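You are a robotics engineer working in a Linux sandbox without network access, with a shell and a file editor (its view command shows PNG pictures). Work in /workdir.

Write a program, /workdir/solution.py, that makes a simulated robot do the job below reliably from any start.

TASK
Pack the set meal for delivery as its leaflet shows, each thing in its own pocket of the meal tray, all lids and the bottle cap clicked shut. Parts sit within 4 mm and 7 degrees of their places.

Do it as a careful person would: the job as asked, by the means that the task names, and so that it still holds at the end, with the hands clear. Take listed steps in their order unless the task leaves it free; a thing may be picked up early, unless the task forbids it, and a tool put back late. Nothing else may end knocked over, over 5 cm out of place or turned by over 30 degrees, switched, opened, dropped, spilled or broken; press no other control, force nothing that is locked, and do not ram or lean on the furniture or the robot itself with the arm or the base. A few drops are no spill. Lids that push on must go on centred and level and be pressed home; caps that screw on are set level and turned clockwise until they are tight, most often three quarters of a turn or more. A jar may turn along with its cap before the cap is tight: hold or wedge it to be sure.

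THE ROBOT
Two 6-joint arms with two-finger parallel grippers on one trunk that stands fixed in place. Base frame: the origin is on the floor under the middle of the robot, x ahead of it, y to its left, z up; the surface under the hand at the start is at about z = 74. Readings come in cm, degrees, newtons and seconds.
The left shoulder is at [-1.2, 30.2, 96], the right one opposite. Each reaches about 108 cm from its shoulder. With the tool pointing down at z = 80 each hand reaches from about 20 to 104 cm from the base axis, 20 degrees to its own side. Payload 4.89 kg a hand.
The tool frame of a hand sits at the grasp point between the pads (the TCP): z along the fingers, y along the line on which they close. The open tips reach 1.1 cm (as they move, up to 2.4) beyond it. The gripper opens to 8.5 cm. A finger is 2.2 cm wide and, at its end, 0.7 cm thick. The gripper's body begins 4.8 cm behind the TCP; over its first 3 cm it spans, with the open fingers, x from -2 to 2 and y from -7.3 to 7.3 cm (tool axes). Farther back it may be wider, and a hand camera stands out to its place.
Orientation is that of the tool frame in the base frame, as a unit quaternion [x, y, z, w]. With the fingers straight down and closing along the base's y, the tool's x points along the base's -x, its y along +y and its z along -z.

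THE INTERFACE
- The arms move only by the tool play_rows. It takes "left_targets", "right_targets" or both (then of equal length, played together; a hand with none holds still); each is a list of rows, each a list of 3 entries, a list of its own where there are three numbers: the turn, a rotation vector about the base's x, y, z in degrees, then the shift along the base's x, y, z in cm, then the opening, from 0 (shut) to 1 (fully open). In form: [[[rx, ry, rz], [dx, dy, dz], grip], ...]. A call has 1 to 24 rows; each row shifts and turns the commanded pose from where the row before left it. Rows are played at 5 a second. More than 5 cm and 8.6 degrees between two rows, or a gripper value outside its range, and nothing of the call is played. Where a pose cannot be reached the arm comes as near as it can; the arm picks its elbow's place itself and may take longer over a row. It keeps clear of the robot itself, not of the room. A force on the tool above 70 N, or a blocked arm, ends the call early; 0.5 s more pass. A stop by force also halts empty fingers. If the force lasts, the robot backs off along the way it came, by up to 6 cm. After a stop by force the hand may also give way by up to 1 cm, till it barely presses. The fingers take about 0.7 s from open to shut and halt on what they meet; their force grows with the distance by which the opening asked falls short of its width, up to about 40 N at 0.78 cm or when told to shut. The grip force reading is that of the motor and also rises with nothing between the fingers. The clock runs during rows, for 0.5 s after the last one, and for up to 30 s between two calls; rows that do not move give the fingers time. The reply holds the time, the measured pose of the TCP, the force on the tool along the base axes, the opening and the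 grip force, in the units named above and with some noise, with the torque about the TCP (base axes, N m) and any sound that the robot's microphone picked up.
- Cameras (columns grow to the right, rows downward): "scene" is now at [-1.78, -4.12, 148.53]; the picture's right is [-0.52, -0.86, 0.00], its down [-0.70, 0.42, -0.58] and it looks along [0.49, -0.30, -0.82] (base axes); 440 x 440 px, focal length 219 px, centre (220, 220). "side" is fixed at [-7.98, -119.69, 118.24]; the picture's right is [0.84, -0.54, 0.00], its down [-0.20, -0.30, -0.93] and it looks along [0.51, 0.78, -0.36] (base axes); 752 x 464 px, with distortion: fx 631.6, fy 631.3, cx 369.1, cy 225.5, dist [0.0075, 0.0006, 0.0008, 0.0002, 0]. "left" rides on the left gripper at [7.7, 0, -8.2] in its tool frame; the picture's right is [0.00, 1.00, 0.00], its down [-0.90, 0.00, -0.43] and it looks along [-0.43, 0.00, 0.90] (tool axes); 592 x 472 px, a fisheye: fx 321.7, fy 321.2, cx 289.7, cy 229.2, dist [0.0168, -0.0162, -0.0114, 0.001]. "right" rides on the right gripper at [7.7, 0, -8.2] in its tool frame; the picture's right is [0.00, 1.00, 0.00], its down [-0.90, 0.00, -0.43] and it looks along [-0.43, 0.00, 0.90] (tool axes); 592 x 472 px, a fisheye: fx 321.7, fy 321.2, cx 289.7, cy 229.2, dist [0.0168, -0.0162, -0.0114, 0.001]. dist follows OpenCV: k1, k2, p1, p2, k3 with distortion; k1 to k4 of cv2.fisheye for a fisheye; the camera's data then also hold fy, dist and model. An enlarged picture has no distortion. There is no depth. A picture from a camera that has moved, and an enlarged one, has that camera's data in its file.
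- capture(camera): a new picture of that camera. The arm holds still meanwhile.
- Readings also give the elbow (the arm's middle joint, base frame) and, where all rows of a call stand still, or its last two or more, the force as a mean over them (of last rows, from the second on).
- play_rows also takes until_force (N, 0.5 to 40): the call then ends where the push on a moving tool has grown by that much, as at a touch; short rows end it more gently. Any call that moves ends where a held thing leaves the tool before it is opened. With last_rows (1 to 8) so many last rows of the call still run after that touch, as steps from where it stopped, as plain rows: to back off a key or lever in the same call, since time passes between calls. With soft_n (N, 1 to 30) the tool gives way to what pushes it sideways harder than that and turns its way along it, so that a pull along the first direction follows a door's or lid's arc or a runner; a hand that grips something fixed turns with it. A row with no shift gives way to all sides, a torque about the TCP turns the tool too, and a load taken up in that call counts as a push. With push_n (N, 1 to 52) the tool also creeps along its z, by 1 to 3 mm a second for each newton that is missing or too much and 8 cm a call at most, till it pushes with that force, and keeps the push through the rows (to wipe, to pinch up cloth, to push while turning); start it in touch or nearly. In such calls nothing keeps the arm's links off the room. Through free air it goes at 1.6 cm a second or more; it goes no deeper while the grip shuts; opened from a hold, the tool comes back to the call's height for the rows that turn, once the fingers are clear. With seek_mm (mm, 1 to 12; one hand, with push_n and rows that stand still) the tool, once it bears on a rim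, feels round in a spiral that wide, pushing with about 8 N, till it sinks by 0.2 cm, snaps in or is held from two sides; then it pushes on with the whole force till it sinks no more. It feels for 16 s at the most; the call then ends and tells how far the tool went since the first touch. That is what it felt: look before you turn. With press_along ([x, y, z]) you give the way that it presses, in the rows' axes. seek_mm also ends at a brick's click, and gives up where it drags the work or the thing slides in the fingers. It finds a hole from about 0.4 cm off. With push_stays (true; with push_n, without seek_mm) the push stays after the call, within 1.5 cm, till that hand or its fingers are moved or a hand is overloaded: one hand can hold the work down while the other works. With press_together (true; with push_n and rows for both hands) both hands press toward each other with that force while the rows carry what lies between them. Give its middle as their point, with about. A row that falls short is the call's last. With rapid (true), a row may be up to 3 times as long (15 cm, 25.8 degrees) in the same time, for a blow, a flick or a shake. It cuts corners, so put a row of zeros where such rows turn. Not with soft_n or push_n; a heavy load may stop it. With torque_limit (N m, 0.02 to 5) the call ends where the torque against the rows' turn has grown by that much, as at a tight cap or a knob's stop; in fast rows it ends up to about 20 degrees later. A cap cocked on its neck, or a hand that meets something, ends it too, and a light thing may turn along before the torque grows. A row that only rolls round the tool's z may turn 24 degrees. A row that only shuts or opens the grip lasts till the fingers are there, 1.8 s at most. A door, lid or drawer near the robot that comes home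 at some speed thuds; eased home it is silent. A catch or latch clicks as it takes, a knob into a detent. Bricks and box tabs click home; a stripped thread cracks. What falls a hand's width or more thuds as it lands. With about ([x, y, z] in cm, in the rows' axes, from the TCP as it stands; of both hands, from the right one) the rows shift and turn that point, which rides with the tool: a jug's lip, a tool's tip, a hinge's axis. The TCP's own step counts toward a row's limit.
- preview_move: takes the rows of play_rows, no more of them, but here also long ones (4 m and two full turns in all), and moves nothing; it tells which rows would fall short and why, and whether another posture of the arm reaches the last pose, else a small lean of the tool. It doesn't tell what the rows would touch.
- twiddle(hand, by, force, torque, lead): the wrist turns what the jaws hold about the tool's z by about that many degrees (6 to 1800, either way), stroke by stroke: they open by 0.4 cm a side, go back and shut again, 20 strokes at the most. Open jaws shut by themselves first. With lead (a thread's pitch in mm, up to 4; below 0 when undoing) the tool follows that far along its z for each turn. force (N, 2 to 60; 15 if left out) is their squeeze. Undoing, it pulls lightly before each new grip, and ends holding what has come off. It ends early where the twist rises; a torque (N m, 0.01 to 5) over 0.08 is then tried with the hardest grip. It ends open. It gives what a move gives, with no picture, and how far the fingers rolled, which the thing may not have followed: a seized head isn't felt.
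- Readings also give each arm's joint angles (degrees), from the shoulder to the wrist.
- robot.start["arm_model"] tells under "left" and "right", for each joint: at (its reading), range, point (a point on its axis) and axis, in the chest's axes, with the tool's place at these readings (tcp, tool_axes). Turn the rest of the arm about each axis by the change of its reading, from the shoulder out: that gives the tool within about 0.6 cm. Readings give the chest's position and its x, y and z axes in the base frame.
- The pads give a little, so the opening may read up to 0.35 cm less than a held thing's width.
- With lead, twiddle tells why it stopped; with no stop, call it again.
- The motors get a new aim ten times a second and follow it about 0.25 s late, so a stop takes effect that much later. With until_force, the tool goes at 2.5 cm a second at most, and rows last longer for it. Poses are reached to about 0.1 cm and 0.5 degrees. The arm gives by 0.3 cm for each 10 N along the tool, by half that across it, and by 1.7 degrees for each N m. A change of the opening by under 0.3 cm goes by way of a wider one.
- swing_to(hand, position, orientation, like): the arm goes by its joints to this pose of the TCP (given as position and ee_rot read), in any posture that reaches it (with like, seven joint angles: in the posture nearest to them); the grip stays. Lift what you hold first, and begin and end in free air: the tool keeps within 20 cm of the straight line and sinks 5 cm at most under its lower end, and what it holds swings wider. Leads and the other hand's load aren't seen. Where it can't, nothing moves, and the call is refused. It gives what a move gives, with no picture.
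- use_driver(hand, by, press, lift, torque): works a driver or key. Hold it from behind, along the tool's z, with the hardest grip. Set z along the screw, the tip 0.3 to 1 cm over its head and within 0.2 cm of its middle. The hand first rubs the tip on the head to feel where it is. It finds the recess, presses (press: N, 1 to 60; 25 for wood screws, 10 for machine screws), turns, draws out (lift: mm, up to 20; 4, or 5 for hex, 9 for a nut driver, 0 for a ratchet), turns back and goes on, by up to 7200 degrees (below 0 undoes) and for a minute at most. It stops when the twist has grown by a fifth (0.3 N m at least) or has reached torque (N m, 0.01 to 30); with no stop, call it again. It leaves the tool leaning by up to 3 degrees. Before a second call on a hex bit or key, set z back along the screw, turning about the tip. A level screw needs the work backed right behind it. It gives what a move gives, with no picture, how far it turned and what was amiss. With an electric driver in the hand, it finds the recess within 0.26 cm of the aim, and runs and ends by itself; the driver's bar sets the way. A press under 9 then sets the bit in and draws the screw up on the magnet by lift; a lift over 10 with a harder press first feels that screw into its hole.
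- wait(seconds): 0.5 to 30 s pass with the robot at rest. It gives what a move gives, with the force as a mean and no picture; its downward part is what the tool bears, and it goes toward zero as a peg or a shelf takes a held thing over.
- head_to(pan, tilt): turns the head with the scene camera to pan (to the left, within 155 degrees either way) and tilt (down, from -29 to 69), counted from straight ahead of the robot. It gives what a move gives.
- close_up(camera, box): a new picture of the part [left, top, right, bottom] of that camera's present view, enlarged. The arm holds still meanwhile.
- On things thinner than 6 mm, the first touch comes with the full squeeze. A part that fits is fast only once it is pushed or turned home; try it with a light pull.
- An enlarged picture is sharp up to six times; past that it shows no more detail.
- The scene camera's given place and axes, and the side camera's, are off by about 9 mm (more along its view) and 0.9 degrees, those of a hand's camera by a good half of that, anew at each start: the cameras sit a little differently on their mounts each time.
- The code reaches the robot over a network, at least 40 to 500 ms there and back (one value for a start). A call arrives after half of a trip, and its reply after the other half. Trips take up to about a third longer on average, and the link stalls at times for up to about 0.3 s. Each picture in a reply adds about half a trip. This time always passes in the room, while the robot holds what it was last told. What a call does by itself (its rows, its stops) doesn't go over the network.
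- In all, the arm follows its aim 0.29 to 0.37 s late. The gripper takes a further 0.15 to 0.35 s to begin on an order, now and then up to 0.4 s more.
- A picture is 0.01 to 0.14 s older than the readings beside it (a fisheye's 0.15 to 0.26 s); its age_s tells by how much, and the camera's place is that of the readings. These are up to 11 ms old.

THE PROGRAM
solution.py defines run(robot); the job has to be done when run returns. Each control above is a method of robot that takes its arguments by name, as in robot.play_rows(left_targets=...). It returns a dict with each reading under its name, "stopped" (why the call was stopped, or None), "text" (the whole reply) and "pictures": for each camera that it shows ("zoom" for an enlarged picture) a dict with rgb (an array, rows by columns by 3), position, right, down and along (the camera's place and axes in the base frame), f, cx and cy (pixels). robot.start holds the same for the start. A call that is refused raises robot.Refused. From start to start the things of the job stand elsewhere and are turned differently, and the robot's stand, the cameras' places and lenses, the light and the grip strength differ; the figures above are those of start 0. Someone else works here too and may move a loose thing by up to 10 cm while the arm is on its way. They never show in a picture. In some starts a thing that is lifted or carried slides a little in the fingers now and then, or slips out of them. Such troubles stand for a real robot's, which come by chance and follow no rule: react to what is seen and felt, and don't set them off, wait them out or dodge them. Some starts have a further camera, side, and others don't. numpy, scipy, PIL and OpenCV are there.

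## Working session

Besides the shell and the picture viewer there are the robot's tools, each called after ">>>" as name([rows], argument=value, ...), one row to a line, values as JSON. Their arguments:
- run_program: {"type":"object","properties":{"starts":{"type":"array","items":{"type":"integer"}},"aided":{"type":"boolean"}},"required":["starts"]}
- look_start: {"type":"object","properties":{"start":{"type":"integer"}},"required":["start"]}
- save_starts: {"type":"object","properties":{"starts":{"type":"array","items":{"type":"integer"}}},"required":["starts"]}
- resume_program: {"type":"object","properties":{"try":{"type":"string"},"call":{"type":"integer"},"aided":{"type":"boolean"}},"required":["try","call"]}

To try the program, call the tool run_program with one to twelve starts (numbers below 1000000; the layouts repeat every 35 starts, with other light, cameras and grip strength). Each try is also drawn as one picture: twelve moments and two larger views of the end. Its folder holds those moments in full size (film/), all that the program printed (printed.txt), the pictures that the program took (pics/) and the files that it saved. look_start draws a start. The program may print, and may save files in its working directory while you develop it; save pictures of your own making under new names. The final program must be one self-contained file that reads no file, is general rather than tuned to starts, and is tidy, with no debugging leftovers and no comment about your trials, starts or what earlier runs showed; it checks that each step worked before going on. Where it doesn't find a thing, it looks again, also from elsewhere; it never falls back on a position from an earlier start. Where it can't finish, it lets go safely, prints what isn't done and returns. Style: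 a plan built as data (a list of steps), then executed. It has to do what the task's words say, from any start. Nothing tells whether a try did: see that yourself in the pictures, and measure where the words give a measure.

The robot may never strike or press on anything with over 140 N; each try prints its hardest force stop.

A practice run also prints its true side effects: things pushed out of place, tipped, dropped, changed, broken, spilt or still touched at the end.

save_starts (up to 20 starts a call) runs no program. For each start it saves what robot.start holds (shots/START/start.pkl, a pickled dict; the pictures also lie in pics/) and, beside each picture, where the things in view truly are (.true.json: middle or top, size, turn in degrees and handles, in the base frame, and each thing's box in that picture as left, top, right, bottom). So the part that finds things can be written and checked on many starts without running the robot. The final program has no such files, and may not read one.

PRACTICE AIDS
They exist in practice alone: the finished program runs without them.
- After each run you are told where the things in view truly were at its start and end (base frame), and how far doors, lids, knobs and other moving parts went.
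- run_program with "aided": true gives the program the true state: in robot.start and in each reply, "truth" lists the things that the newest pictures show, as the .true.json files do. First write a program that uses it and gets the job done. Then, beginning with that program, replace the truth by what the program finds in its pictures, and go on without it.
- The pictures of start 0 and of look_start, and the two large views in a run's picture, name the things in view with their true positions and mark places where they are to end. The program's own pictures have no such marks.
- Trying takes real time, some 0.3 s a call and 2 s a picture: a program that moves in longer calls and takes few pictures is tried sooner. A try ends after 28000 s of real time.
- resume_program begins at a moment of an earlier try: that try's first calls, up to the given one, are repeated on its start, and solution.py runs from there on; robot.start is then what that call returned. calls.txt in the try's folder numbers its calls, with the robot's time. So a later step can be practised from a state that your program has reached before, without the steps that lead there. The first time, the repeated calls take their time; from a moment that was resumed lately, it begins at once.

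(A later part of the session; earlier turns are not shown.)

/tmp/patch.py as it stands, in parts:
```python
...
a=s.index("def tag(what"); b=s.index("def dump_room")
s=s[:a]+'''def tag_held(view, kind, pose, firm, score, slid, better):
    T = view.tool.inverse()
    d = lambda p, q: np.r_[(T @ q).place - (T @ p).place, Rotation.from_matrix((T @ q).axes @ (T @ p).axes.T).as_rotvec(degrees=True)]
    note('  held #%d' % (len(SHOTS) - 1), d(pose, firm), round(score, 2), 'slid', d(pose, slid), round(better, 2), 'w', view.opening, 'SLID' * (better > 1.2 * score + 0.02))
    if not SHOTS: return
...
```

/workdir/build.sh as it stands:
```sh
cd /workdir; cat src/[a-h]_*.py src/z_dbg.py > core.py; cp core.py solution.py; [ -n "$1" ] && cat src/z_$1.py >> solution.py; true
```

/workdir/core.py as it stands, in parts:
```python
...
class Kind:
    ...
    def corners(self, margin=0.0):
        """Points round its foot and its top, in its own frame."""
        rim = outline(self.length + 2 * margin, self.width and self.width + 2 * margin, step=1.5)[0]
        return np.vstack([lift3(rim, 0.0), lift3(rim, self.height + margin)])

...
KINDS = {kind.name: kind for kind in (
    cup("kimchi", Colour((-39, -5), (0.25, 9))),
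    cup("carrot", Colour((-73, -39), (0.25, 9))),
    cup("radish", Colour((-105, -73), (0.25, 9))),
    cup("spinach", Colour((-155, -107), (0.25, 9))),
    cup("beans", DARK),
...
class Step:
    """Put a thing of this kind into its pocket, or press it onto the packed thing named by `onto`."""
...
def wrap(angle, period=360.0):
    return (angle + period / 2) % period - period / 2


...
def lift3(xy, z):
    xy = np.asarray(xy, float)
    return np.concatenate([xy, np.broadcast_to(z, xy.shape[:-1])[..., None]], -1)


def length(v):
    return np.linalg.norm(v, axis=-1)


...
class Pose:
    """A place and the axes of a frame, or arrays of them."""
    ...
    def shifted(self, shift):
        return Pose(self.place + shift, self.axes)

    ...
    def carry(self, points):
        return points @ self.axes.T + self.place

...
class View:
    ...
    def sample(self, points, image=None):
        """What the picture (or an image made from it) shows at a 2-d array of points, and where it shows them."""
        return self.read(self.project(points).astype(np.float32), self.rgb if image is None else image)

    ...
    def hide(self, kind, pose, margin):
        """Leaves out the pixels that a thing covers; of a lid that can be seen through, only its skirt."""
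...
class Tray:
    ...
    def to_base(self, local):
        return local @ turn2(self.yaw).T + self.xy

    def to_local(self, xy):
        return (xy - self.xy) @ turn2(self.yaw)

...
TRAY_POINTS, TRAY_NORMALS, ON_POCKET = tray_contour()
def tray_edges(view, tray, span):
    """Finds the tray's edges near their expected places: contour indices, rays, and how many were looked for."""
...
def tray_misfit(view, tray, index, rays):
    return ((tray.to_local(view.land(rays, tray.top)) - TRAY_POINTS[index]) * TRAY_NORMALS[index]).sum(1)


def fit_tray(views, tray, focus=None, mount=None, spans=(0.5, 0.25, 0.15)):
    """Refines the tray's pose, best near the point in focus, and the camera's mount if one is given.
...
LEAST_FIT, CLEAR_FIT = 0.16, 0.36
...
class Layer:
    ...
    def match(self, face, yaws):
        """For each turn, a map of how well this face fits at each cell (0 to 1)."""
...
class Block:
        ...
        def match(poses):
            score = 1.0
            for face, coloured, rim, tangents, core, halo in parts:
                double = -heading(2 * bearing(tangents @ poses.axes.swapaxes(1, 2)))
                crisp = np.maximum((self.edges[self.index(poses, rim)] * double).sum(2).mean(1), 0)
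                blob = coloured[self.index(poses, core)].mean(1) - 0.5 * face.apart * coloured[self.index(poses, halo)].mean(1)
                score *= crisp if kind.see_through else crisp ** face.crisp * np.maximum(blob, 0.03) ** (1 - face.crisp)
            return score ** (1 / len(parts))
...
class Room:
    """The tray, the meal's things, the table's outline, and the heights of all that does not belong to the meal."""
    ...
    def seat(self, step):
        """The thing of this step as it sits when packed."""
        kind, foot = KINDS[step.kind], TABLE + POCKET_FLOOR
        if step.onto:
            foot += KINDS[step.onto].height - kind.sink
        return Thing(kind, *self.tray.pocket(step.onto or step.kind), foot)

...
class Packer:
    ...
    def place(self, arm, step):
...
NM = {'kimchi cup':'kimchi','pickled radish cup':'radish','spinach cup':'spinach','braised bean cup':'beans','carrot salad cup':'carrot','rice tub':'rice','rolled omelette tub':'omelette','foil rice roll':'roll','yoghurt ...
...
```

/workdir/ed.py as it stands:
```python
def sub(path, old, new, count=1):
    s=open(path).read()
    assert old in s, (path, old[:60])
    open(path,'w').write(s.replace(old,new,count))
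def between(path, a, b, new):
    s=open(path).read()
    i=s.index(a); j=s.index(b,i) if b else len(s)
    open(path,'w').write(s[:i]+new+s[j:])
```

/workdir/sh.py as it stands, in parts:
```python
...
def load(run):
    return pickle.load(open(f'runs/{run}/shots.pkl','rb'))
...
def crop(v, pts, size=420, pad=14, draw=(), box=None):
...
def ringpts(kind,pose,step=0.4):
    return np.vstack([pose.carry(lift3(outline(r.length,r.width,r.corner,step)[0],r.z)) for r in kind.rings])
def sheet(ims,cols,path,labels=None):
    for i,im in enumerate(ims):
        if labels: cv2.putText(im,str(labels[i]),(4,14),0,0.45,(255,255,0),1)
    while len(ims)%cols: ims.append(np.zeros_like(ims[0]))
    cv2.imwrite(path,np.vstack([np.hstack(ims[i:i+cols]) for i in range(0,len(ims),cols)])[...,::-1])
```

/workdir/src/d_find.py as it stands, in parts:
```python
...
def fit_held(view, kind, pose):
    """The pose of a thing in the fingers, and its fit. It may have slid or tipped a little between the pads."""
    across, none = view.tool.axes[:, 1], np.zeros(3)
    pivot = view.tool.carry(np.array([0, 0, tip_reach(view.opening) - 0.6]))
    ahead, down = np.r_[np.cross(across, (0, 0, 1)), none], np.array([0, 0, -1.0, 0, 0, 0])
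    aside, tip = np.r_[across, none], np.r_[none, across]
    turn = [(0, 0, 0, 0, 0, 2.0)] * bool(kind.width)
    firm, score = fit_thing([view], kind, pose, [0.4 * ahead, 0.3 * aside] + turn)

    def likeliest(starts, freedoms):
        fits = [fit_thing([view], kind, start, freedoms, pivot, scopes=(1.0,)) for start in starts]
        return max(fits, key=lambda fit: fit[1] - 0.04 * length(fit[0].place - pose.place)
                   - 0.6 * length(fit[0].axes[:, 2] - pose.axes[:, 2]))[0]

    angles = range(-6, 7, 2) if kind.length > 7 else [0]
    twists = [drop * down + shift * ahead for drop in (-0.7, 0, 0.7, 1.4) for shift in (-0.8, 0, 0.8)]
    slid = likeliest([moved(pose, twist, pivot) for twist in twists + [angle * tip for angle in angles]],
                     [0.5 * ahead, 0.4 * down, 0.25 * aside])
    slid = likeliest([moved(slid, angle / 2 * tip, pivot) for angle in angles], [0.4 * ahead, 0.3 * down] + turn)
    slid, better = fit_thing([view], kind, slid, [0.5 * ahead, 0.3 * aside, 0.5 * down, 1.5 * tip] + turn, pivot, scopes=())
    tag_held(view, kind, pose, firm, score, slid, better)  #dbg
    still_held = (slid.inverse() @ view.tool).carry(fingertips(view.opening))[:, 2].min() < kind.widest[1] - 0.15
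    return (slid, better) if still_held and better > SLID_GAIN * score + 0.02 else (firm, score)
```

```bash
cd /workdir; sed -n '/^== tub lid onto omelette/,/^== roll/p' runs/024_start180/log.txt | cut -c1-230
```

```text
== tub lid onto omelette  right lean 0 turn -180 [1.12 0.   2.06] cost 1.57 t 511.3
  pick #59 [ 58.56 -92.87] [0.04 0.09] 0.66 fit 0.53 
  gripped 5.88 5.88 [ 0.23 -0.1  -0.03] [ 0.01 -0.    0.  ]
  held #60 [-0.15  0.05 -0.   -0.   -0.    0.15] 0.4 slid [-0.11  0.03 -0.07  0.    0.31 -0.09] 0.44 w 5.88 
  below #60 [ 53.49 -57.12] [ 0.04 -0.09] -0.05 fit 0.38 | truth [0.01 0.22] -0.3 tilt 0 z 74.4
  tray [0.04 0.02] -0.16 0.81 159
  hover [-0.04  0.04  1.13] yaw 0.02 F [-0.2  0.6 -0.1] T [-0.02, 0.02, -0.02] clicks 6
  lowered [0.   0.04 0.7 ] yaw 0.02 F [0.8 0.4 0.4] T [0.02, 0.04, 0.01] clicks 6
  held #61 [-0.01  0.01  0.   -0.    0.   -0.  ] 0.39 slid [ 0.12  0.01 -0.1  -0.    2.07  0.04] 0.44 w 5.88 
  below #61 [ 53.52 -57.13] [ 0.03 -0.12] 0.31 fit 0.54 | truth [-0.02  0.23] -0.5 tilt 0 z 74.4
  tray [-0.01 -0.02] -0.01 0.82 160
  hover [ 0.03 -0.06  1.14] yaw -0.17 F [-0.1 -0.6 -1.3] T [-0.01, -0.01, -0.01] clicks 6
  lowered [-0.01  0.03  0.71] yaw -0.17 F [ 0.4 -0.2 -0.3] T [0.01, 0.0, 0.02] clicks 6
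  held #62 [-0.01 -0.05 -0.    0.   -0.   -0.16] 0.42 slid [ 0.02 -0.06 -0.04  0.    0.37 -0.24] 0.44 w 5.88 
  below #62 [ 53.49 -57.17] [ 0.02 -0.14] 0.27 fit 0.56 | truth [0.01 0.17] -0.4 tilt 0 z 74.4
  tray [-0.02 -0.02] -0.02 0.8 158
  hover [0.04 0.02 1.07] yaw 0.04 F [ 0.  -0.2  0.2] T [0.03, 0.01, 0.0] clicks 6
  lowered [0.06 0.05 0.8 ] yaw 0.04 F [ 0.2 -0.1  1.7] T [0.07, 0.01, 0.02] clicks 6
  held #63 [ 0.01  0.01 -0.    0.   -0.    0.11] 0.41 slid [ 0.05 -0.01 -0.06 -0.    0.37 -0.1 ] 0.45 w 5.88 
  below #63 [ 53.49 -57.12] [ 0.04 -0.07] 0.29 fit 0.59 | truth [0.01 0.12] -0.4 tilt 0 z 74.4
  tray [0.02 0.04] 0.01 0.79 157
  hover [0.04 0.02 1.04] yaw -0.08 F [0.5 1.3 0.1] T [-0.04, 0.03, 0.0] clicks 6
  lowered [ 0.09 -0.04  0.71] yaw -0.08 F [-0.6 -1.4 -0.7] T [0.01, -0.03, 0.03] clicks 6
!! the tub lid would not go home [ 53.36 -55.7   81.23] 5.88
  set down at [ 55.6 -76.6] 180.0
  set down [0.07 0.01 0.47] yaw 0.24 F [-1.   0.3  1.7] T [0.02, -0.03, -0.01] clicks 6
!! the tub lid would not go home
  fallen #68 tub lid about [ 54.34 -76.6 ] [(0.58, 0.4, [55.5, -76.7, 74.4], 4), (0.39, 0.23, [44.8, -66.7, 74.6], 4)] None
== tub lid onto omelette  right lean 0 turn -180 [0.   0.   2.06] cost 0.81 t 612.3
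  pick #69 [ 55.5  -76.75] [-0.   -0.04] 0.25 fit 0.49 
  gripped 5.86 5.88 [0.05 0.09 0.27] [ 0.03  0.06 -0.05]
  held #70 [-0.1   0.02 -0.   -0.   -0.    0.  ] 0.41 slid [-0.07  0.01 -0.06  0.    0.42 -0.11] 0.49 w 5.86 
  below #70 [ 53.5  -57.09] [ 0.03 -0.08] 0.26 fit 0.55 | truth [-0.    0.19] -0.4 tilt 0 z 74.4
  tray [0.   0.01] 0.02 0.82 159
  hover [ 0.03 -0.05  1.18] yaw 0.19 F [-0.1 -0.5 -0.4] T [-0.01, 0.0, 0.0] clicks 6
     > 647.6 stopped in row 7 (right hand): touch ['heard: snap']
  lowered [-0.02  0.02 -0.01] yaw 0.19 F [-0.1 -0.4  0.8] T [0.03, 0.04, 0.0] clicks 7
  placed #71 [ 53.49 -57.1 ] [ 0.02 -0.09] 0.38 fit 0.33 
== roll into its pocket  right lean 0 turn -180 [0.   0.   3.75] cost 0.83 t 651.0
```

```bash
cd /workdir; cat sh.py | head -40; cat t_show.py; python - <<'E'
import pickle, numpy as np
np.set_printoptions(precision=2,suppress=True)
d=pickle.load(open('runs/024_start185/shots.pkl','rb'))
print(d['room']['mounts'], d['room']['tray'])
for i in (79,80,81,95,96,97,98,105,106,107,108):
    s=d['shots'][i]
    print(i,s['hand'],s['place'],[(t['name'][:7],t['centre'],t['yaw'],t['tilt']) for t in s['truth'] if t['name'] in('meal tray','seaweed packet')])
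E
grep -E "calibrated" runs/024_start185/log.txt
```

```text
"""load shots of a run; helpers"""
import pickle, numpy as np, cv2, sys
from core import *
def load(run):
    return pickle.load(open(f'runs/{run}/shots.pkl','rb'))
def mk(s, mount=None, cast=None):
    pic=dict(s['pic']); pic['rgb']=cv2.imdecode(s['jpg'],1)
    return View({'pictures':{s['hand']:pic}}, s['hand'], Pose(s['place'],s['axes']), s['width'], s['mount'] if mount is None else mount, s['cast'] if cast is None else cast)
def thing(d): return Thing(KINDS[d['kind']], d['xy'], d['yaw'], d['foot'], d['score'])
def crop(v, pts, size=420, pad=14, draw=(), box=None):
    px=v.project(pts); lo=px.min(0)-pad; hi=px.max(0)+pad
    lo=np.maximum(lo,0); hi=np.minimum(hi,[591,471])
    if box is not None: lo,hi=np.array(box[:2],float),np.array(box[2:],float)
    if np.isscalar(size): size=(size,size)
    k=min(size[0]/(hi-lo)[0], size[1]/(hi-lo)[1]); c=(lo+hi)/2
    M=np.array([[k,0,size[0]/2-k*c[0]],[0,k,size[1]/2-k*c[1]]])
    im=cv2.warpAffine(np.ascontiguousarray(v.picture['rgb']),M,tuple(size),flags=cv2.INTER_CUBIC)
    for p,col in draw:
        for q in v.project(p)*k+M[:,2]:
            if np.all(np.abs(q)<5000): cv2.circle(im,tuple(np.round(q*16).astype(int)),14,col,-1,cv2.LINE_AA,4)
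    return im
def ringpts(kind,pose,step=0.4):
    return np.vstack([pose.carry(lift3(outline(r.length,r.width,r.corner,step)[0],r.z)) for r in kind.rings])
def sheet(ims,cols,path,labels=None):
    for i,im in enumerate(ims):
        if labels: cv2.putText(im,str(labels[i]),(4,14),0,0.45,(255,255,0),1)
    while len(ims)%cols: ims.append(np.zeros_like(ims[0]))
    cv2.imwrite(path,np.vstack([np.hstack(ims[i:i+cols]) for i in range(0,len(ims),cols)])[...,::-1])
import sys; from sh import *
d=load(sys.argv[1]); idx=[int(i) for i in sys.argv[2].split(',')]; cols=int(sys.argv[3]) if len(sys.argv)>3 else 2
k=float(sys.argv[4]) if len(sys.argv)>4 else 1
ims=[cv2.resize(cv2.imdecode(d['shots'][i]['jpg'],1),None,fx=k,fy=k,interpolation=cv2.INTER_AREA) for i in idx]
sheet(ims,cols,'/tmp/a.png',idx)
for i in idx:
    s=d['shots'][i]; print(i,s['hand'],s['t'],s['place'],[ (t['name'],t['centre'],t['tilt'],t['yaw']) for t in s['truth'] or [] if len(sys.argv)>5 and sys.argv[5] in t['name']])
{'left': array([ 0.43,  0.07,  1.04,  0.02, -0.12, -0.05]), 'right': array([-0.18, -0.43, -0.65,  0.22, -0.03,  0.08])} (array([65.4 ,  7.18]), 43.62135980614378)
79 right [80.86  8.93 82.61] [('meal tr', [65.4, 7.1, 74.8], 44.0, 0), ('seaweed', [81.9, 9.9, 79.8], 43.0, 0)]
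80 right [80.99  9.06 82.28] [('meal tr', [65.9, 7.7, 74.8], 44.0, 0), ('seaweed', [82.0, 9.9, 80.9], 44.0, 4)]
81 right [78.64 11.74 82.31] [('meal tr', [66.6, 8.1, 74.8], 45.0, 0), ('seaweed', [79.1, 12.1, 76.8], 44.0, 49)]
95 left [81.45 14.52 83.  ] [('meal tr', [66.6, 8.1, 74.8], 45.0, 0), ('seaweed', [81.4, 14.5, 80.8], -135.0, 0)]
96 left [81.75 14.63 83.19] [('meal tr', [66.7, 8.3, 74.8], 45.0, 0), ('seaweed', [81.7, 14.6, 81.0], -136.0, 0)]
97 left [81.49 14.71 83.04] [('meal tr', [66.8, 8.4, 74.8], 45.0, 0), ('seaweed', [81.5, 14.7, 80.8], -136.0, 0)]
98 left [81.54 14.89 82.97] [('meal tr', [66.5, 8.4, 74.8], 45.0, 0), ('seaweed', [81.5, 14.9, 80.2], -136.0, 0)]
105 left [81.28 14.91 82.94] [('meal tr', [66.7, 8.4, 74.8], 45.0, 0), ('seaweed', [81.4, 14.8, 80.8], -135.0, 0)]
106 left [81.22 14.89 83.  ] [('meal tr', [66.4, 8.3, 74.8], 45.0, 0), ('seaweed', [81.3, 14.8, 80.9], -135.0, 0)]
107 left [81.22 14.84 82.92] [('meal tr', [66.5, 8.2, 74.8], 45.0, 0), ('seaweed', [81.3, 14.8, 80.8], -135.0, 0)]
108 left [79.27 12.76 83.3 ] [('meal tr', [66.4, 8.2, 74.8], 45.0, 0), ('seaweed', [79.4, 12.6, 76.6], -135.0, 0)]
calibrated left [65.4   7.18] 43.62 [ 0.43  0.07  1.04  0.02 -0.12 -0.05] 0.82
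calibrated right [65.31  7.07] 43.89 [-0.18 -0.43 -0.65  0.22 -0.03  0.08] 0.88
```

```bash
cd /workdir; cat > t_h2.py <<'E'
import sys; from sh import *
ims=[];lab=[]
for run,i in eval(sys.argv[1]):
    d=load(run); s=d['shots'][i]; v=mk(s); tg=[t for t in s['tags'] if t[0]=='held'][0]; k=KINDS[tg[1]]
    e,f,sl=(Pose(*p) for p in tg[2:5])
    dr=[(ringpts(k,sl),(255,0,0))]
    for t in s['truth'] or []:
        if NM.get(t['name'])==k.name and length(np.array(t['centre'])-e.place)<6: dr.append((ringpts(k,e.shifted(np.array(t['centre'])-e.carry(k.middle))),(255,255,0)))
    pts=np.vstack([e.carry(k.corners(1.2))])
    ims+=[crop(v,pts,480),crop(v,pts,480,draw=dr)]; lab+=[f'{run} {i}','']
sheet(ims,2,'/tmp/a.png',lab)
E
python t_h2.py "(('024_start185',79),('024_start185',80))"; grep -h -A1 "^  held" runs/0{15,16,18,20,24}_*/log.txt | grep -B1 -E "truth held" | awk '/^  held/{h=$0} /truth held/{s=$0; gsub(/[][]/," ",s); split(s,a," "); if (a[3]^2+a[4]^2+a[5]^2>0.16 || a[7]>2) print substr(h,index(h,"]")+1), "|", $0}' | sed 's/  */ /g'
```

```text
 0.24 slid [ 0.05 -0.06 -0.25 0. 0.16 -0. ] 0.35 w 5.09 SLID | truth held [ 0.11 0.12 -0.05] tilt 3
 0.13 slid [-0.65 0.16 -0.17 -0. 0.04 -0.1 ] 0.39 w 5.17 SLID | truth held [ 0.1 -0. -0.46] tilt 1
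 0.45 slid [-0.07 -0.04 0.02 0. -0.02 0.07] 0.46 w 5.14 | truth held [ 0.67 -0.2 -0.29] tilt 1
 0.32 slid [ 0.73 -0.08 -0.34 -0. 0.77 0.2 ] 0.66 w 5.14 SLID | truth held [ 0.84 -0.11 -0.29] tilt 1
 0.19 slid [-0.08 0.16 -0.59 0. -0.33 -0.28] 0.66 w 5.14 SLID | truth held [-0. -0. -0.54] tilt 0
 0.09 slid [ 0.55 -0.06 1.16 0. -0.17 -0. ] 0.66 w 5.06 SLID | truth held [ 0.58 -0.03 1.15] tilt 0
 0.12 slid [ 0.63 0.11 -0.08 -0.04 12.05 0.59] 0.45 w 4.03 SLID | truth held [ 0.13 -0. -0.2 ] tilt 15
 0.28 slid [-0.91 0.08 1.12 0.05 -0.25 0.22] 0.49 w 4.03 SLID | truth held [-0.05 -0.09 0.29] tilt 3
 0.5 slid [-0. 0.01 0.01 -0.05 0.03 -0.22] 0.51 w 4.03 | truth held [ 0.87 -0.15 -0.78] tilt 3
 0.15 slid [-0.67 0.02 0.3 0. -0.24 -0.18] 0.51 w 3.78 SLID | truth held [ 0.29 -0.01 -0.07] tilt 90
 0.18 slid [ 0.28 -0. -0.23 0. 10.52 -0.02] 0.54 w 3.78 SLID | truth held [ 0.8 -0. -0.59] tilt 90
 0.46 slid [ 0.33 -0.01 -0.06 -0.01 -0.08 -0.03] 0.47 w 3.78 | truth held [ 0.9 -0.05 -0.4 ] tilt 90
 0.29 slid [ 0.16 -0.02 -0.21 0.01 7.31 0.05] 0.46 w 3.78 SLID | truth held [ 0.57 -0.05 -0.46] tilt 90
 0.19 slid [ 0.17 -0.02 -0.08 0. 5.37 -0.01] 0.61 w 2.37 SLID | truth held [ 0.09 -0. -0.03] tilt 5
 0.22 slid [ 0.11 0.02 -0.02 -0.01 3.13 -0.1 ] 0.5 w 2.37 SLID | truth held [ 0.04 0.08 -0.05] tilt 4
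 0.16 slid [ 0.14 -0.02 -0.05 0.03 6.56 -0.13] 0.48 w 2.39 SLID | truth held [ 0.16 0.08 -0.1 ] tilt 7
 0.12 slid [ 0.04 -0.04 -0.11 0.01 6.92 0.17] 0.49 w 2.39 SLID | truth held [ 0.09 0.04 -0.1 ] tilt 7
 0.21 slid [ 0.2 -0.01 -0.08 0. 6.35 -0.19] 0.61 w 2.36 SLID | truth held [ 0.08 0.04 -0.07] tilt 6
 0.33 slid [ 0.87 -0.08 -0.33 -0. -0.11 -0.14] 0.37 w 4.14 | truth held [-0.05 -0.03 -0.16] tilt 48
 0.46 slid [-0.13 0.04 0.27 -0.01 -2.75 -0.27] 0.67 w 2.4 SLID | truth held [0.13 0.01 0.29] tilt 4
 0.31 slid [ 0.13 0.01 -0.6 0. -0.39 0. ] 0.62 w 5.19 SLID | truth held [ 0.06 -0.04 -0.59] tilt 0
 0.14 slid [ 0.22 -0.02 -0.33 -0. -4.18 0. ] 0.3 w 5.7 SLID | truth held [-0.1 -0.04 -0.06] tilt 13
 0.24 slid [-0.16 0.05 0.16 0. -2.72 -0. ] 0.19 w 5.7 | truth held [-0.37 0.02 0.28] tilt 9
 0.09 slid [ 0.74 -0.02 0.03 -0. 7.55 0.06] 0.35 w 4.01 SLID | truth held [-0.02 0.06 -0.27] tilt 16
 0.29 slid [-0.24 -0.01 -0.3 -0.04 6.92 -0.53] 0.47 w 4.01 SLID | truth held [-0.5 0.07 -0.41] tilt 8
 0.2 slid [ 0.36 -0.04 0.09 0.01 5.38 -0.39] 0.39 w 3.99 SLID | truth held [-0.06 0.05 -0.11] tilt 10
 0.08 slid [ 0.55 0.02 -0.2 -0. 7.35 -0.03] 0.3 w 3.99 SLID | truth held [-0.28 0.08 -0.32] tilt 12
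 0.28 slid [-0.38 -0.06 -0.14 -0.01 4.2 -0.04] 0.41 w 3.99 SLID | truth held [-0.57 0.09 -0.24] tilt 6
 0.12 slid [ 0.51 0.02 0.25 -0.01 4.25 0.36] 0.34 w 3.98 SLID | truth held [-0.08 0.07 -0.22] tilt 13
 0.33 slid [ 0.07 -0.01 0.01 0.01 -0.07 0.12] 0.34 w 3.98 | truth held [-0.42 -0. -0.47] tilt 8
 0.33 slid [-0.14 0.01 -0.4 0.01 6.88 -0.01] 0.45 w 3.98 SLID | truth held [-0.48 0.06 -0.44] tilt 9
 0.16 slid [ 0.23 -0.06 0.1 0.01 4.35 -0.58] 0.42 w 4.01 SLID | truth held [-0.05 0.05 -0.13] tilt 8
 0.13 slid [ 0.43 -0.01 -0.13 -0.01 7.48 -0.29] 0.36 w 4.01 SLID | truth held [-0.15 0.13 -0.24] tilt 12
 0.35 slid [-0.07 -0.04 -0.09 -0. 2.3 -0.02] 0.41 w 4.01 | truth held [-0.32 0.06 -0.19] tilt 4
 0.39 slid [ 0.64 -0. -0.22 0.03 0. -0.12] 0.67 w 5.21 SLID | truth held [ 0.94 -0.02 -0.94] tilt 0
 0.32 slid [ 0. 0.09 -0.08 0. -0.11 -0. ] 0.35 w 5.0 | truth held [ 0.12 0.11 -0.12] tilt 4
 0.21 slid [-0.01 0.06 -0.18 0. 0.22 0. ] 0.38 w 4.99 SLID | truth held [ 0.03 0.15 -0.14] tilt 3
 0.33 slid [-0.04 -0.01 -0.47 -0. -0.89 0.08] 0.72 w 5.19 SLID | truth held [ 0.07 -0.02 -0.41] tilt 0
 0.12 slid [-0.04 0.25 0.42 -0.06 -1.81 3.38] 0.58 w 2.2 SLID | truth held [-0.09 0.24 0.45] tilt 0
 0.02 slid [ 0.06 -0. -0.53 -0. -0.05 0.22] 0.69 w 5.2 SLID | truth held [-1.39 0.01 0.96] tilt 0
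 0.11 slid [-0.37 0. -0.45 0. -0.03 -0.37] 0.64 w 5.2 SLID | truth held [-1.35 -0.09 0.05] tilt 4
 0.18 slid [0.02 0.01 0.56 0. 0.14 0.78] 0.58 w 2.2 SLID | truth held [-0.04 0.14 0.56] tilt 0
 0.2 slid [-0.18 0.06 0.54 -0. -0.35 -0.2 ] 0.47 w 4.0 SLID | truth held [-0.05 -0.02 0.57] tilt 1
 0.09 slid [ 1.67 0.12 1.14 -0. -0.32 0. ] 0.66 w 4.87 SLID | truth held [1.55 0.04 1.13] tilt 0
 0.29 slid [-0.03 -0.06 -0.38 0. -0.1 0. ] 0.55 w 5.67 SLID | truth held [-0.01 -0.15 -0.4 ] tilt 0
 0.11 slid [-0.15 -0.07 1.1 -0. 0.61 0. ] 0.76 w 3.79 SLID | truth held [-0.07 -0.23 1. ] tilt 0
 0.13 slid [-0.13 -0.13 0.15 -0.07 -4.24 0.18] 0.55 w 2.42 SLID | truth held [-0.13 -0.04 0.14] tilt 4
```

View /tmp/a.png

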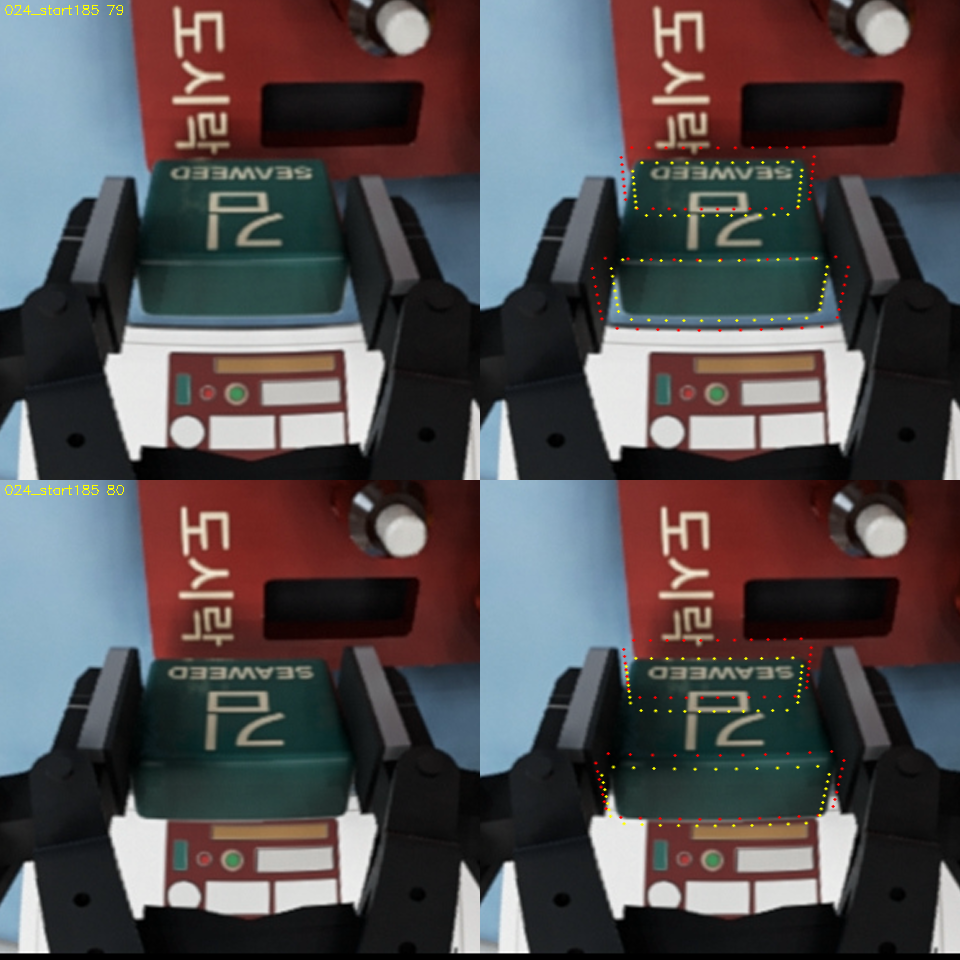

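```bash
cd /workdir; cat > t_h3.py <<'E'
import sys,glob,time; from sh import *
import core
np.set_printoptions(precision=2,suppress=True,linewidth=170)
def cases(pat):
    for run in sorted(sum((glob.glob('runs/'+p) for p in pat),[])):
        d=load(run[5:])
        for i,s in enumerate(d['shots']):
            for tg in s['tags']:
                if tg[0]!='held': continue
                k=KINDS[tg[1]]; e=Pose(*tg[2])
                for t in s['truth'] or []:
                    if NM.get(t['name'])==k.name and length(np.array(t['centre'])-e.place)<6 and t['tilt']<3:
                        yield run[5:],i,s,k,e,e.shifted(np.array(t['centre'])-e.carry(k.middle))
if __name__=='__main__':
    import pickle
    C=list(cases(['024_*','020_*','018_*','015_*']))
    for c in C: c[2].pop('truth',None) if False else None
    pickle.dump([(r,i,{k:v for k,v in s.items() if k not in('truth','tags')},k.name,(e.place,e.axes),(t.place,t.axes)) for r,i,s,k,e,t in C],open('held.pkl','wb'))
    from collections import Counter; print(Counter(c[3].name for c in C))
E
OPENBLAS_NUM_THREADS=1 python t_h3.py; for r in runs/0{15,18,20,24}_*; do awk '/^==/{if(k)print k,n; k=""; if($0~/tub lid onto/ && $0!~/RELAY/){k=$0; sub(/cost.*/,"",k); n=""}} /^  lowered/{s=$0; gsub(/[][]/," ",s); split(s,a," "); n=n" "a[4]} END{if(k)print k,n}' $r/log.txt | sed "s/^== tub lid onto/${r#runs/}/"; done | awk '{print}' | sed 's/  */ /g'
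```

```text
Counter({'cup lid': 72, 'seaweed': 32, 'omelette': 27, 'cutlery': 26, 'yoghurt': 25, 'radish': 24, 'spinach': 24, 'carrot': 24, 'roll': 24, 'soy': 24, 'kimchi': 23, 'beans': 23, 'rice': 22})
015_start0 rice right lean 0 turn -180 [0. 0. 2.06] 0.02
015_start0 omelette right lean 0 turn -180 [0. 0. 2.06] -0.02
015_start1 rice right lean 0 turn 0 [0. 0. 2.06] -0.03
015_start1 omelette right lean 15 turn 0 [0.24 0. 2.28] 0.77 0.02
015_start16 rice right lean 0 turn -180 [0. 0. 2.06] 0.02
015_start16 omelette right lean 22 turn 0 [-0.82 -0. 2.34] 
015_start16 omelette right lean 0 turn -180 [0. 0. 2.06] 0.03
015_start17 rice left lean 0 turn -180 [0. 0. 2.06] 0.01
015_start17 omelette right lean 30 turn 0 [0.35 0. 2.36] 0.7 0.65 0.86 0.63
015_start17 omelette right lean 0 turn 0 [0. 0. 2.06] 0.01
015_start2 rice right lean 0 turn -180 [0. 0. 2.06] -0.01
015_start2 omelette right lean 0 turn 0 [0. 0. 2.06] 0.01
015_start9 rice right lean 0 turn 0 [0. 0. 2.06] -0.02
015_start9 omelette right lean 0 turn -180 [0. 0. 2.06] 0.02
018_start10 omelette right lean 0 turn -180 [0. 0. 2.06] -0.01
018_start13 rice right lean 0 turn -180 [0. 0. 2.06] -0.03
018_start13 omelette right lean 0 turn -180 [0. 0. 2.06] -0.01
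018_start14 rice right lean 0 turn 0 [0. 0. 2.06] -0.01
018_start14 omelette right lean 15 turn 0 [0.24 0. 2.28] 0.02
018_start15 rice right lean 8 turn -180 [-0.13 0. 2.2 ] 0.79 -0.25 -0.25
018_start15 omelette right lean 22 turn 0 [0.3 0. 2.34] 0.79 -0.01
018_start18 rice right lean 0 turn -180 [0. 0. 2.06] 0.01
018_start18 omelette right lean 0 turn 0 [0. 0. 2.06] -0.01
018_start19 rice right lean 0 turn -180 [0. 0. 2.06] 0.01
018_start19 omelette right lean -8 turn -180 [0.13 0. 2.2 ] -0.01
020_start115 omelette right lean 0 turn -180 [0. 0. 2.06] -0.03
020_start73 rice right lean 0 turn -180 [0. 0. 2.06] -0.
020_start73 omelette right lean 0 turn -180 [0. 0. 2.06] 0.87 0.84 0.68 0.64
020_start73 omelette right lean 0 turn 0 [0. 0. 2.06] -0.01
020_start74 rice right lean 0 turn -180 [0. 0. 2.06] 0.76 -0.03
020_start74 omelette right lean 8 turn -180 [-0.13 0. 2.2 ] 0.79 0.78 0.87 0.85
020_start74 omelette right lean 0 turn -180 [0. 0. 2.06] 0.01
020_start76 rice right lean 0 turn -180 [0. 0. 2.06] 0.01
020_start76 omelette right lean 15 turn 0 [1.36 0. 2.28] 0.68 -0.04
020_start77 rice right lean 0 turn 0 [0. 0. 2.06] 0.
020_start77 omelette right lean 0 turn -180 [0. 0. 2.06] -0.04
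020_start78 rice right lean 8 turn -180 [-0.13 0. 2.2 ] 0.82 0.79 0.84 0.03
020_start78 omelette right lean 0 turn -180 [0. 0. 2.06] 0.87 0.69 0.89 0.83
020_start78 omelette right lean 0 turn -180 [0. 0. 2.06] -0.
024_start180 rice right lean 8 turn -180 [-0.13 0. 2.2 ] 0.01
024_start180 omelette right lean 0 turn -180 [1.12 0. 2.06] 0.7 0.71 0.8 0.71
024_start180 omelette right lean 0 turn -180 [0. 0. 2.06] -0.01
024_start185 rice right lean 0 turn -180 [0. 0. 2.06] 0.8 0.
024_start185 omelette right lean 30 turn 0 [0.35 0. 2.36] 0.03
024_start186 rice right lean 0 turn -180 [0. 0. 2.06] 0.03
024_start186 omelette right lean 15 turn 0 [0.24 0. 2.28] 0.02
024_start187 rice right lean 0 turn -180 [0. 0. 2.06] 0.05
024_start187 omelette right lean 15 turn -180 [-1.36 0. 2.28] -0.01
024_start191 rice right lean 0 turn -180 [0. 0. 2.06] -0.01
024_start191 omelette right lean 30 turn 0 [-0.77 0. 2.36] 0.
024_start194 rice right lean 0 turn -180 [0. 0. 2.06] 0.85 0.01
024_start194 omelette right lean -8 turn -180 [0.13 0. 2.2 ] -0.01
```

```bash
cd /workdir; cat > t_h4.py <<'E'
import sys,time,pickle; from sh import *
import core
from collections import defaultdict
np.set_printoptions(precision=2,suppress=True,linewidth=170)
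C=pickle.load(open('held.pkl','rb'))
core.tag_held=lambda *a:None
def evaluate(fit,part,kinds=None,reps=1,slide=True):
    rng=np.random.default_rng(1); out=defaultdict(list); t0=time.time()
    for n,(r,i,s,name,e,t) in enumerate(C):
        offs=[(rng.uniform(-1.8,1.8),rng.uniform(-0.6,1.2)) for _ in range(reps)]
        if n%2!=part and part>=0 or kinds and name not in kinds: continue
        k=KINDS[name]; v=mk(s); t=Pose(*t); ahead=np.cross(v.tool.axes[:,1],(0,0,1))
        for a,dn in offs:
            if k.see_through: dn=0.4*dn-0.1
            ex=t.shifted(-a*ahead+(0,0,dn)) if slide else Pose(*e)
            p,sc=fit(v,k,ex); err=length(p.place-t.place)
            out[name].append((err,sc,r,i,a,dn))
    for name,o in out.items():
        err=np.array([x[0] for x in o]); sc=np.array([x[1] for x in o])
        print('%-9s n %d  bad(>0.4) %d  of them unnoticed %d  median %.2f'%(name,len(o),(err>0.4).sum(),((err>0.4)&(sc>LEAST_FIT)).sum(),np.median(err)),[(round(x[4],1),round(x[5],1),round(x[0],1)) for x in o if x[0]>0.4][:5])
    print('time',time.time()-t0)
if __name__=='__main__':
    evaluate(core.fit_held,int(sys.argv[1]),sys.argv[3].split(',') if len(sys.argv)>3 else None,slide=sys.argv[2]=='1')
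E
export OPENBLAS_NUM_THREADS=1; (python t_h4.py -1 1 > /tmp/o1.txt &  python t_h4.py -1 0 > /tmp/o0.txt; wait); sed 's/np.float64//g' /tmp/o1.txt; sed 's/np.float64//g' /tmp/o0.txt
```

```text
kimchi    n 23  bad(>0.4) 0  of them unnoticed 0  median 0.11 []
radish    n 24  bad(>0.4) 1  of them unnoticed 1  median 0.13 [(-1.7, -0.3, (1.8))]
spinach   n 24  bad(>0.4) 1  of them unnoticed 1  median 0.12 [(-1.7, -0.3, (0.6))]
carrot    n 24  bad(>0.4) 0  of them unnoticed 0  median 0.12 []
cup lid   n 72  bad(>0.4) 1  of them unnoticed 0  median 0.11 [(1.8, -0.2, (1.2))]
rice      n 22  bad(>0.4) 1  of them unnoticed 1  median 0.13 [(1.6, -0.3, (1.1))]
omelette  n 27  bad(>0.4) 7  of them unnoticed 6  median 0.16 [(-1.3, 0.9, (1.6)), (-1.1, 0.8, (3.1)), (-1.3, -0.2, (1.9)), (1.7, -0.6, (0.7)), (1.7, -0.3, (1.1))]
roll      n 24  bad(>0.4) 1  of them unnoticed 1  median 0.16 [(0.5, 1.1, (1.4))]
yoghurt   n 25  bad(>0.4) 0  of them unnoticed 0  median 0.12 []
soy       n 24  bad(>0.4) 5  of them unnoticed 5  median 0.19 [(1.7, -0.1, (1.3)), (0.9, 0.0, (0.4)), (1.8, 0.7, (1.8)), (1.5, -0.4, (1.7)), (1.7, 1.2, (2.8))]
seaweed   n 32  bad(>0.4) 8  of them unnoticed 8  median 0.18 [(1.7, 0.7, (2.4)), (1.7, 0.1, (1.8)), (0.9, 0.2, (0.7)), (-0.9, -0.4, (0.7)), (-0.4, 0.2, (0.6))]
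cutlery   n 26  bad(>0.4) 2  of them unnoticed 2  median 0.16 [(-1.5, 1.1, (2.7)), (-1.5, 0.5, (1.2))]
beans     n 23  bad(>0.4) 1  of them unnoticed 1  median 0.11 [(-1.8, -0.3, (1.6))]
time 105.76692628860474
kimchi    n 23  bad(>0.4) 0  of them unnoticed 0  median 0.10 []
radish    n 24  bad(>0.4) 0  of them unnoticed 0  median 0.11 []
spinach   n 24  bad(>0.4) 0  of them unnoticed 0  median 0.09 []
carrot    n 24  bad(>0.4) 0  of them unnoticed 0  median 0.11 []
cup lid   n 72  bad(>0.4) 0  of them unnoticed 0  median 0.12 []
rice      n 22  bad(>0.4) 0  of them unnoticed 0  median 0.12 []
omelette  n 27  bad(>0.4) 2  of them unnoticed 2  median 0.13 [(0.0, 0.8, (0.8)), (-1.3, 0.9, (0.8))]
roll      n 24  bad(>0.4) 0  of them unnoticed 0  median 0.16 []
yoghurt   n 25  bad(>0.4) 0  of them unnoticed 0  median 0.12 []
soy       n 24  bad(>0.4) 1  of them unnoticed 1  median 0.15 [(0.9, 0.0, (0.4))]
seaweed   n 32  bad(>0.4) 1  of them unnoticed 1  median 0.17 [(-0.5, 0.1, (2.1))]
cutlery   n 26  bad(>0.4) 0  of them unnoticed 0  median 0.14 []
beans     n 23  bad(>0.4) 0  of them unnoticed 0  median 0.12 []
time 104.039621591568
```

```bash
cd /workdir; python - <<'E'
from ed import *
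sub('src/d_find.py','for shift in (-0.8, 0, 0.8)]','for shift in (-1.6, -0.8, 0, 0.8, 1.6)]')
E
sh build.sh; export OPENBLAS_NUM_THREADS=1; (python t_h4.py -1 1 > /tmp/o1.txt &  python t_h4.py -1 0 > /tmp/o0.txt; wait); sed 's/np.float64//g' /tmp/o1.txt; sed 's/np.float64//g' /tmp/o0.txt
```

```text
kimchi    n 23  bad(>0.4) 0  of them unnoticed 0  median 0.11 []
radish    n 24  bad(>0.4) 0  of them unnoticed 0  median 0.13 []
spinach   n 24  bad(>0.4) 0  of them unnoticed 0  median 0.11 []
carrot    n 24  bad(>0.4) 0  of them unnoticed 0  median 0.12 []
cup lid   n 72  bad(>0.4) 0  of them unnoticed 0  median 0.11 []
rice      n 22  bad(>0.4) 0  of them unnoticed 0  median 0.13 []
omelette  n 27  bad(>0.4) 2  of them unnoticed 1  median 0.14 [(-1.3, 0.9, (1.6)), (-1.1, 0.8, (3.1))]
roll      n 24  bad(>0.4) 1  of them unnoticed 1  median 0.16 [(0.5, 1.1, (1.4))]
yoghurt   n 25  bad(>0.4) 0  of them unnoticed 0  median 0.12 []
soy       n 24  bad(>0.4) 1  of them unnoticed 1  median 0.17 [(0.9, 0.0, (0.4))]
seaweed   n 32  bad(>0.4) 6  of them unnoticed 6  median 0.18 [(1.7, 0.1, (1.8)), (0.9, 0.2, (0.7)), (-0.9, -0.4, (0.7)), (-0.4, 0.2, (0.6)), (-1.6, 0.9, (4.2))]
cutlery   n 26  bad(>0.4) 0  of them unnoticed 0  median 0.16 []
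beans     n 23  bad(>0.4) 0  of them unnoticed 0  median 0.11 []
time 188.90782046318054
kimchi    n 23  bad(>0.4) 0  of them unnoticed 0  median 0.10 []
radish    n 24  bad(>0.4) 0  of them unnoticed 0  median 0.11 []
spinach   n 24  bad(>0.4) 0  of them unnoticed 0  median 0.09 []
carrot    n 24  bad(>0.4) 0  of them unnoticed 0  median 0.11 []
cup lid   n 72  bad(>0.4) 0  of them unnoticed 0  median 0.12 []
rice      n 22  bad(>0.4) 0  of them unnoticed 0  median 0.12 []
omelette  n 27  bad(>0.4) 2  of them unnoticed 2  median 0.13 [(0.0, 0.8, (0.8)), (-1.3, 0.9, (0.8))]
roll      n 24  bad(>0.4) 0  of them unnoticed 0  median 0.16 []
yoghurt   n 25  bad(>0.4) 0  of them unnoticed 0  median 0.12 []
soy       n 24  bad(>0.4) 1  of them unnoticed 1  median 0.15 [(0.9, 0.0, (0.4))]
seaweed   n 32  bad(>0.4) 1  of them unnoticed 1  median 0.17 [(-0.5, 0.1, (2.1))]
cutlery   n 26  bad(>0.4) 0  of them unnoticed 0  median 0.14 []
beans     n 23  bad(>0.4) 0  of them unnoticed 0  median 0.12 []
time 179.73048901557922
```

```bash
cd /workdir; cat > t_h5.py <<'E'
from t_h4 import *
import t_h4
allc=list(C)
for wide in (0,1):
    C[:]=[c for c in allc if c[3]=='seaweed' and (c[2]['width']>4)==wide]
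    print('wide',wide,len(C)); evaluate(core.fit_held,-1,reps=4)
E
OPENBLAS_NUM_THREADS=1 python t_h5.py | sed 's/np.float64//g'; grep -h "^== seaweed" runs/0{15,18,20,24}_*/log.txt | awk '{print $7,$9,$(NF-2)}' | sort | uniq -c | sort -rn | head -30
```

```text
wide 0 20
seaweed   n 80  bad(>0.4) 1  of them unnoticed 1  median 0.16 [(-1.3, 1.1, (2.7))]
time 24.997732877731323
wide 1 12
seaweed   n 48  bad(>0.4) 25  of them unnoticed 25  median 0.50 [(-1.3, 0.1, (0.7)), (-1.1, -0.1, (0.7)), (0.9, -0.1, (0.7)), (-0.1, 1.2, (0.7)), (1.7, 0.7, (0.5))]
time 12.638794183731079
      3 lean turn 0.95
      2 lean turn 1.07
      2 lean turn 0.94
      2 lean turn 0.60
      2 lean turn 0.57
      1 lean turn 1.29
      1 lean turn 1.16
      1 lean turn 1.14
      1 lean turn 1.08
      1 lean turn 1.05
      1 lean turn 0.97
      1 lean turn 0.89
      1 lean turn 0.84
      1 lean turn 0.77
      1 lean turn 0.67
      1 lean turn 0.65
      1 lean turn 0.63
      1 lean turn 0.62
      1 lean turn 0.61
      1 lean turn 0.56
      1 lean turn 0.54
      1 lean turn 0.44
```

```bash
cd /workdir; cat > t_tr3.py <<'E'
"""per-direction agreement of the tray fit at the held shots, as it is and with the tray believed to be elsewhere"""
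import sys,glob,re; from sh import *
import core
np.set_printoptions(precision=2,suppress=True,linewidth=170)
def shares(view,tray):
    index,rays,_=tray_edges(view,tray,0.15)
    ok=np.abs(tray_misfit(view,tray,index,rays))<0.1
    steps=np.linspace(-0.3,0.3,16)
    away=(TRAY_NORMALS*(tray.to_local(view.place[:2])-TRAY_POINTS)).sum(1)>0
    al=np.flatnonzero(ON_POCKET|away)
    seen=view.sample(lift3(tray.to_base(TRAY_POINTS[al,None]+TRAY_NORMALS[al,None]*steps[:,None]),tray.top))[1][:,steps>-0.1].all(1)
    a=(TRAY_NORMALS[index[ok]]**2).sum(0); b=(TRAY_NORMALS[al[seen]]**2).sum(0)
    return a,b
out=[]
for run in sorted(glob.glob('runs/024_*')+glob.glob('runs/020_*')):
    d=load(run[5:]); R=Room(Tray(d['room']['tray'][0],d['room']['tray'][1],75.6)); step=None; steps={}
    done=[]
    for l in open(run+'/log.txt'):
        m=re.match(r'== (.*?) (into its pocket|onto (\w+))',l)
        if m: step=Step(m[1],m[3] or '')
        m=re.match(r'  held #(\d+)',l)
        if m: steps[int(m[1])]=(step,list(done))
        if l.startswith('  placed') and step not in done: done.append(step)
    for i,(step,done) in steps.items():
        s=d['shots'][i]; T=[t for t in s['truth'] or [] if t['name']=='meal tray']
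        if not T: continue
        tg=[t for t in s['tags'] if t[0]=='held'][0]
        true=Tray(np.array(T[0]['centre'][:2]),R.tray.yaw+wrap(T[0]['yaw']-R.tray.yaw) if abs(wrap(T[0]['yaw']-R.tray.yaw))>0.8 else R.tray.yaw,75.6)
        row=[]
        for off in ((0,0),(0.8,0),(0,0.8),(-1.5,0),(0,-1.5)):
            Q=copy(R); Q.tray=Tray(true.to_base(np.array(off)),true.yaw,75.6); Q.done=[x for x in done if x!=step]
            v=mk(s); v.hide(KINDS[tg[1]],Pose(*tg[4]),0.1)
            for t in Q.packed: v.hide(t.kind,t.pose,0.05)
            tray,_,share,count=fit_tray([v],Q.tray,Q.seat(step).xy)
            a,b=shares(v,tray)
            row.append((length(tray.xy-true.xy),share,count,*a,*b))
        out.append((run[5:],i,step.kind,np.array(row)))
pickle.dump(out,open('/tmp/tr3.pkl','wb')); print(len(out))
E
OPENBLAS_NUM_THREADS=1 python t_tr3.py; cat > /tmp/q.py <<'E'
import pickle,numpy as np
np.set_printoptions(precision=2,suppress=True,linewidth=170)
O=pickle.load(open('/tmp/tr3.pkl','rb')); A=np.array([o[3] for o in O]).reshape(-1,7); kinds=np.repeat([o[2] for o in O],5); first=np.tile([1,0,0,0,0],len(O))>0
ok=(A[:,1]>0.4)&(A[:,2]>15); bad=A[:,0]>0.45
ms=(A[:,3:5]/np.maximum(A[:,5:7],1)).min(1)
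print('unshifted',first.sum(),'passed',(first&ok).sum(),'min share pct',np.percentile(ms[first&ok],[0,1,2,5,10,50]))
print('wrong',bad.sum(),'passed now',(bad&ok).sum(),'min share pct',np.percentile(ms[bad&ok],[50,75,90,95,100]))
for th in (0.25,0.3,0.35,0.4,0.45): print(th,'false alarms',(first&ok&(ms<th)).sum(),'missed',(bad&ok&(ms>=th)).sum())
for j in np.flatnonzero(first&ok&(ms<0.45)): print(O[j//5][:3],A[j],round(ms[j],2))
E
python /tmp/q.py
```

```text
273
unshifted 273 passed 273 min share pct [0.35 0.36 0.37 0.51 0.61 0.81]
wrong 733 passed now 250 min share pct [0.   0.01 0.06 0.1  0.6 ]
0.25 false alarms 0 missed 4
0.3 false alarms 0 missed 3
0.35 false alarms 0 missed 2
0.4 false alarms 9 missed 2
0.45 false alarms 11 missed 2
('024_start185', 95, 'seaweed') [ 0.21  0.65 45.    7.37 37.63 19.45 49.55] 0.38
('024_start185', 96, 'seaweed') [ 0.21  0.71 54.    7.   47.   19.51 56.49] 0.36
('024_start185', 97, 'seaweed') [ 0.16  0.66 45.    7.37 37.63 20.38 47.62] 0.36
('024_start185', 98, 'seaweed') [ 0.18  0.7  48.    7.37 40.63 18.88 50.12] 0.39
('024_start185', 105, 'seaweed') [ 0.22  0.66 44.    7.37 36.63 20.38 46.62] 0.36
('024_start185', 106, 'seaweed') [ 0.14  0.67 43.    7.   36.   19.26 44.74] 0.36
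('024_start185', 107, 'seaweed') [ 0.21  0.67 44.    7.37 36.63 19.38 46.62] 0.38
('024_start186', 37, 'cup lid') [  0.07   0.44 102.    32.    70.    88.72 142.28] 0.36
('024_start186', 58, 'tub lid') [  0.09   0.65 115.    17.    99.    48.26 127.74] 0.35
('024_start191', 80, 'cap') [ 0.16  0.75 86.    7.   79.   16.41 97.59] 0.43
('024_start194', 58, 'tub lid') [  0.16   0.72 127.    25.15 101.85  61.36 115.64] 0.41
```

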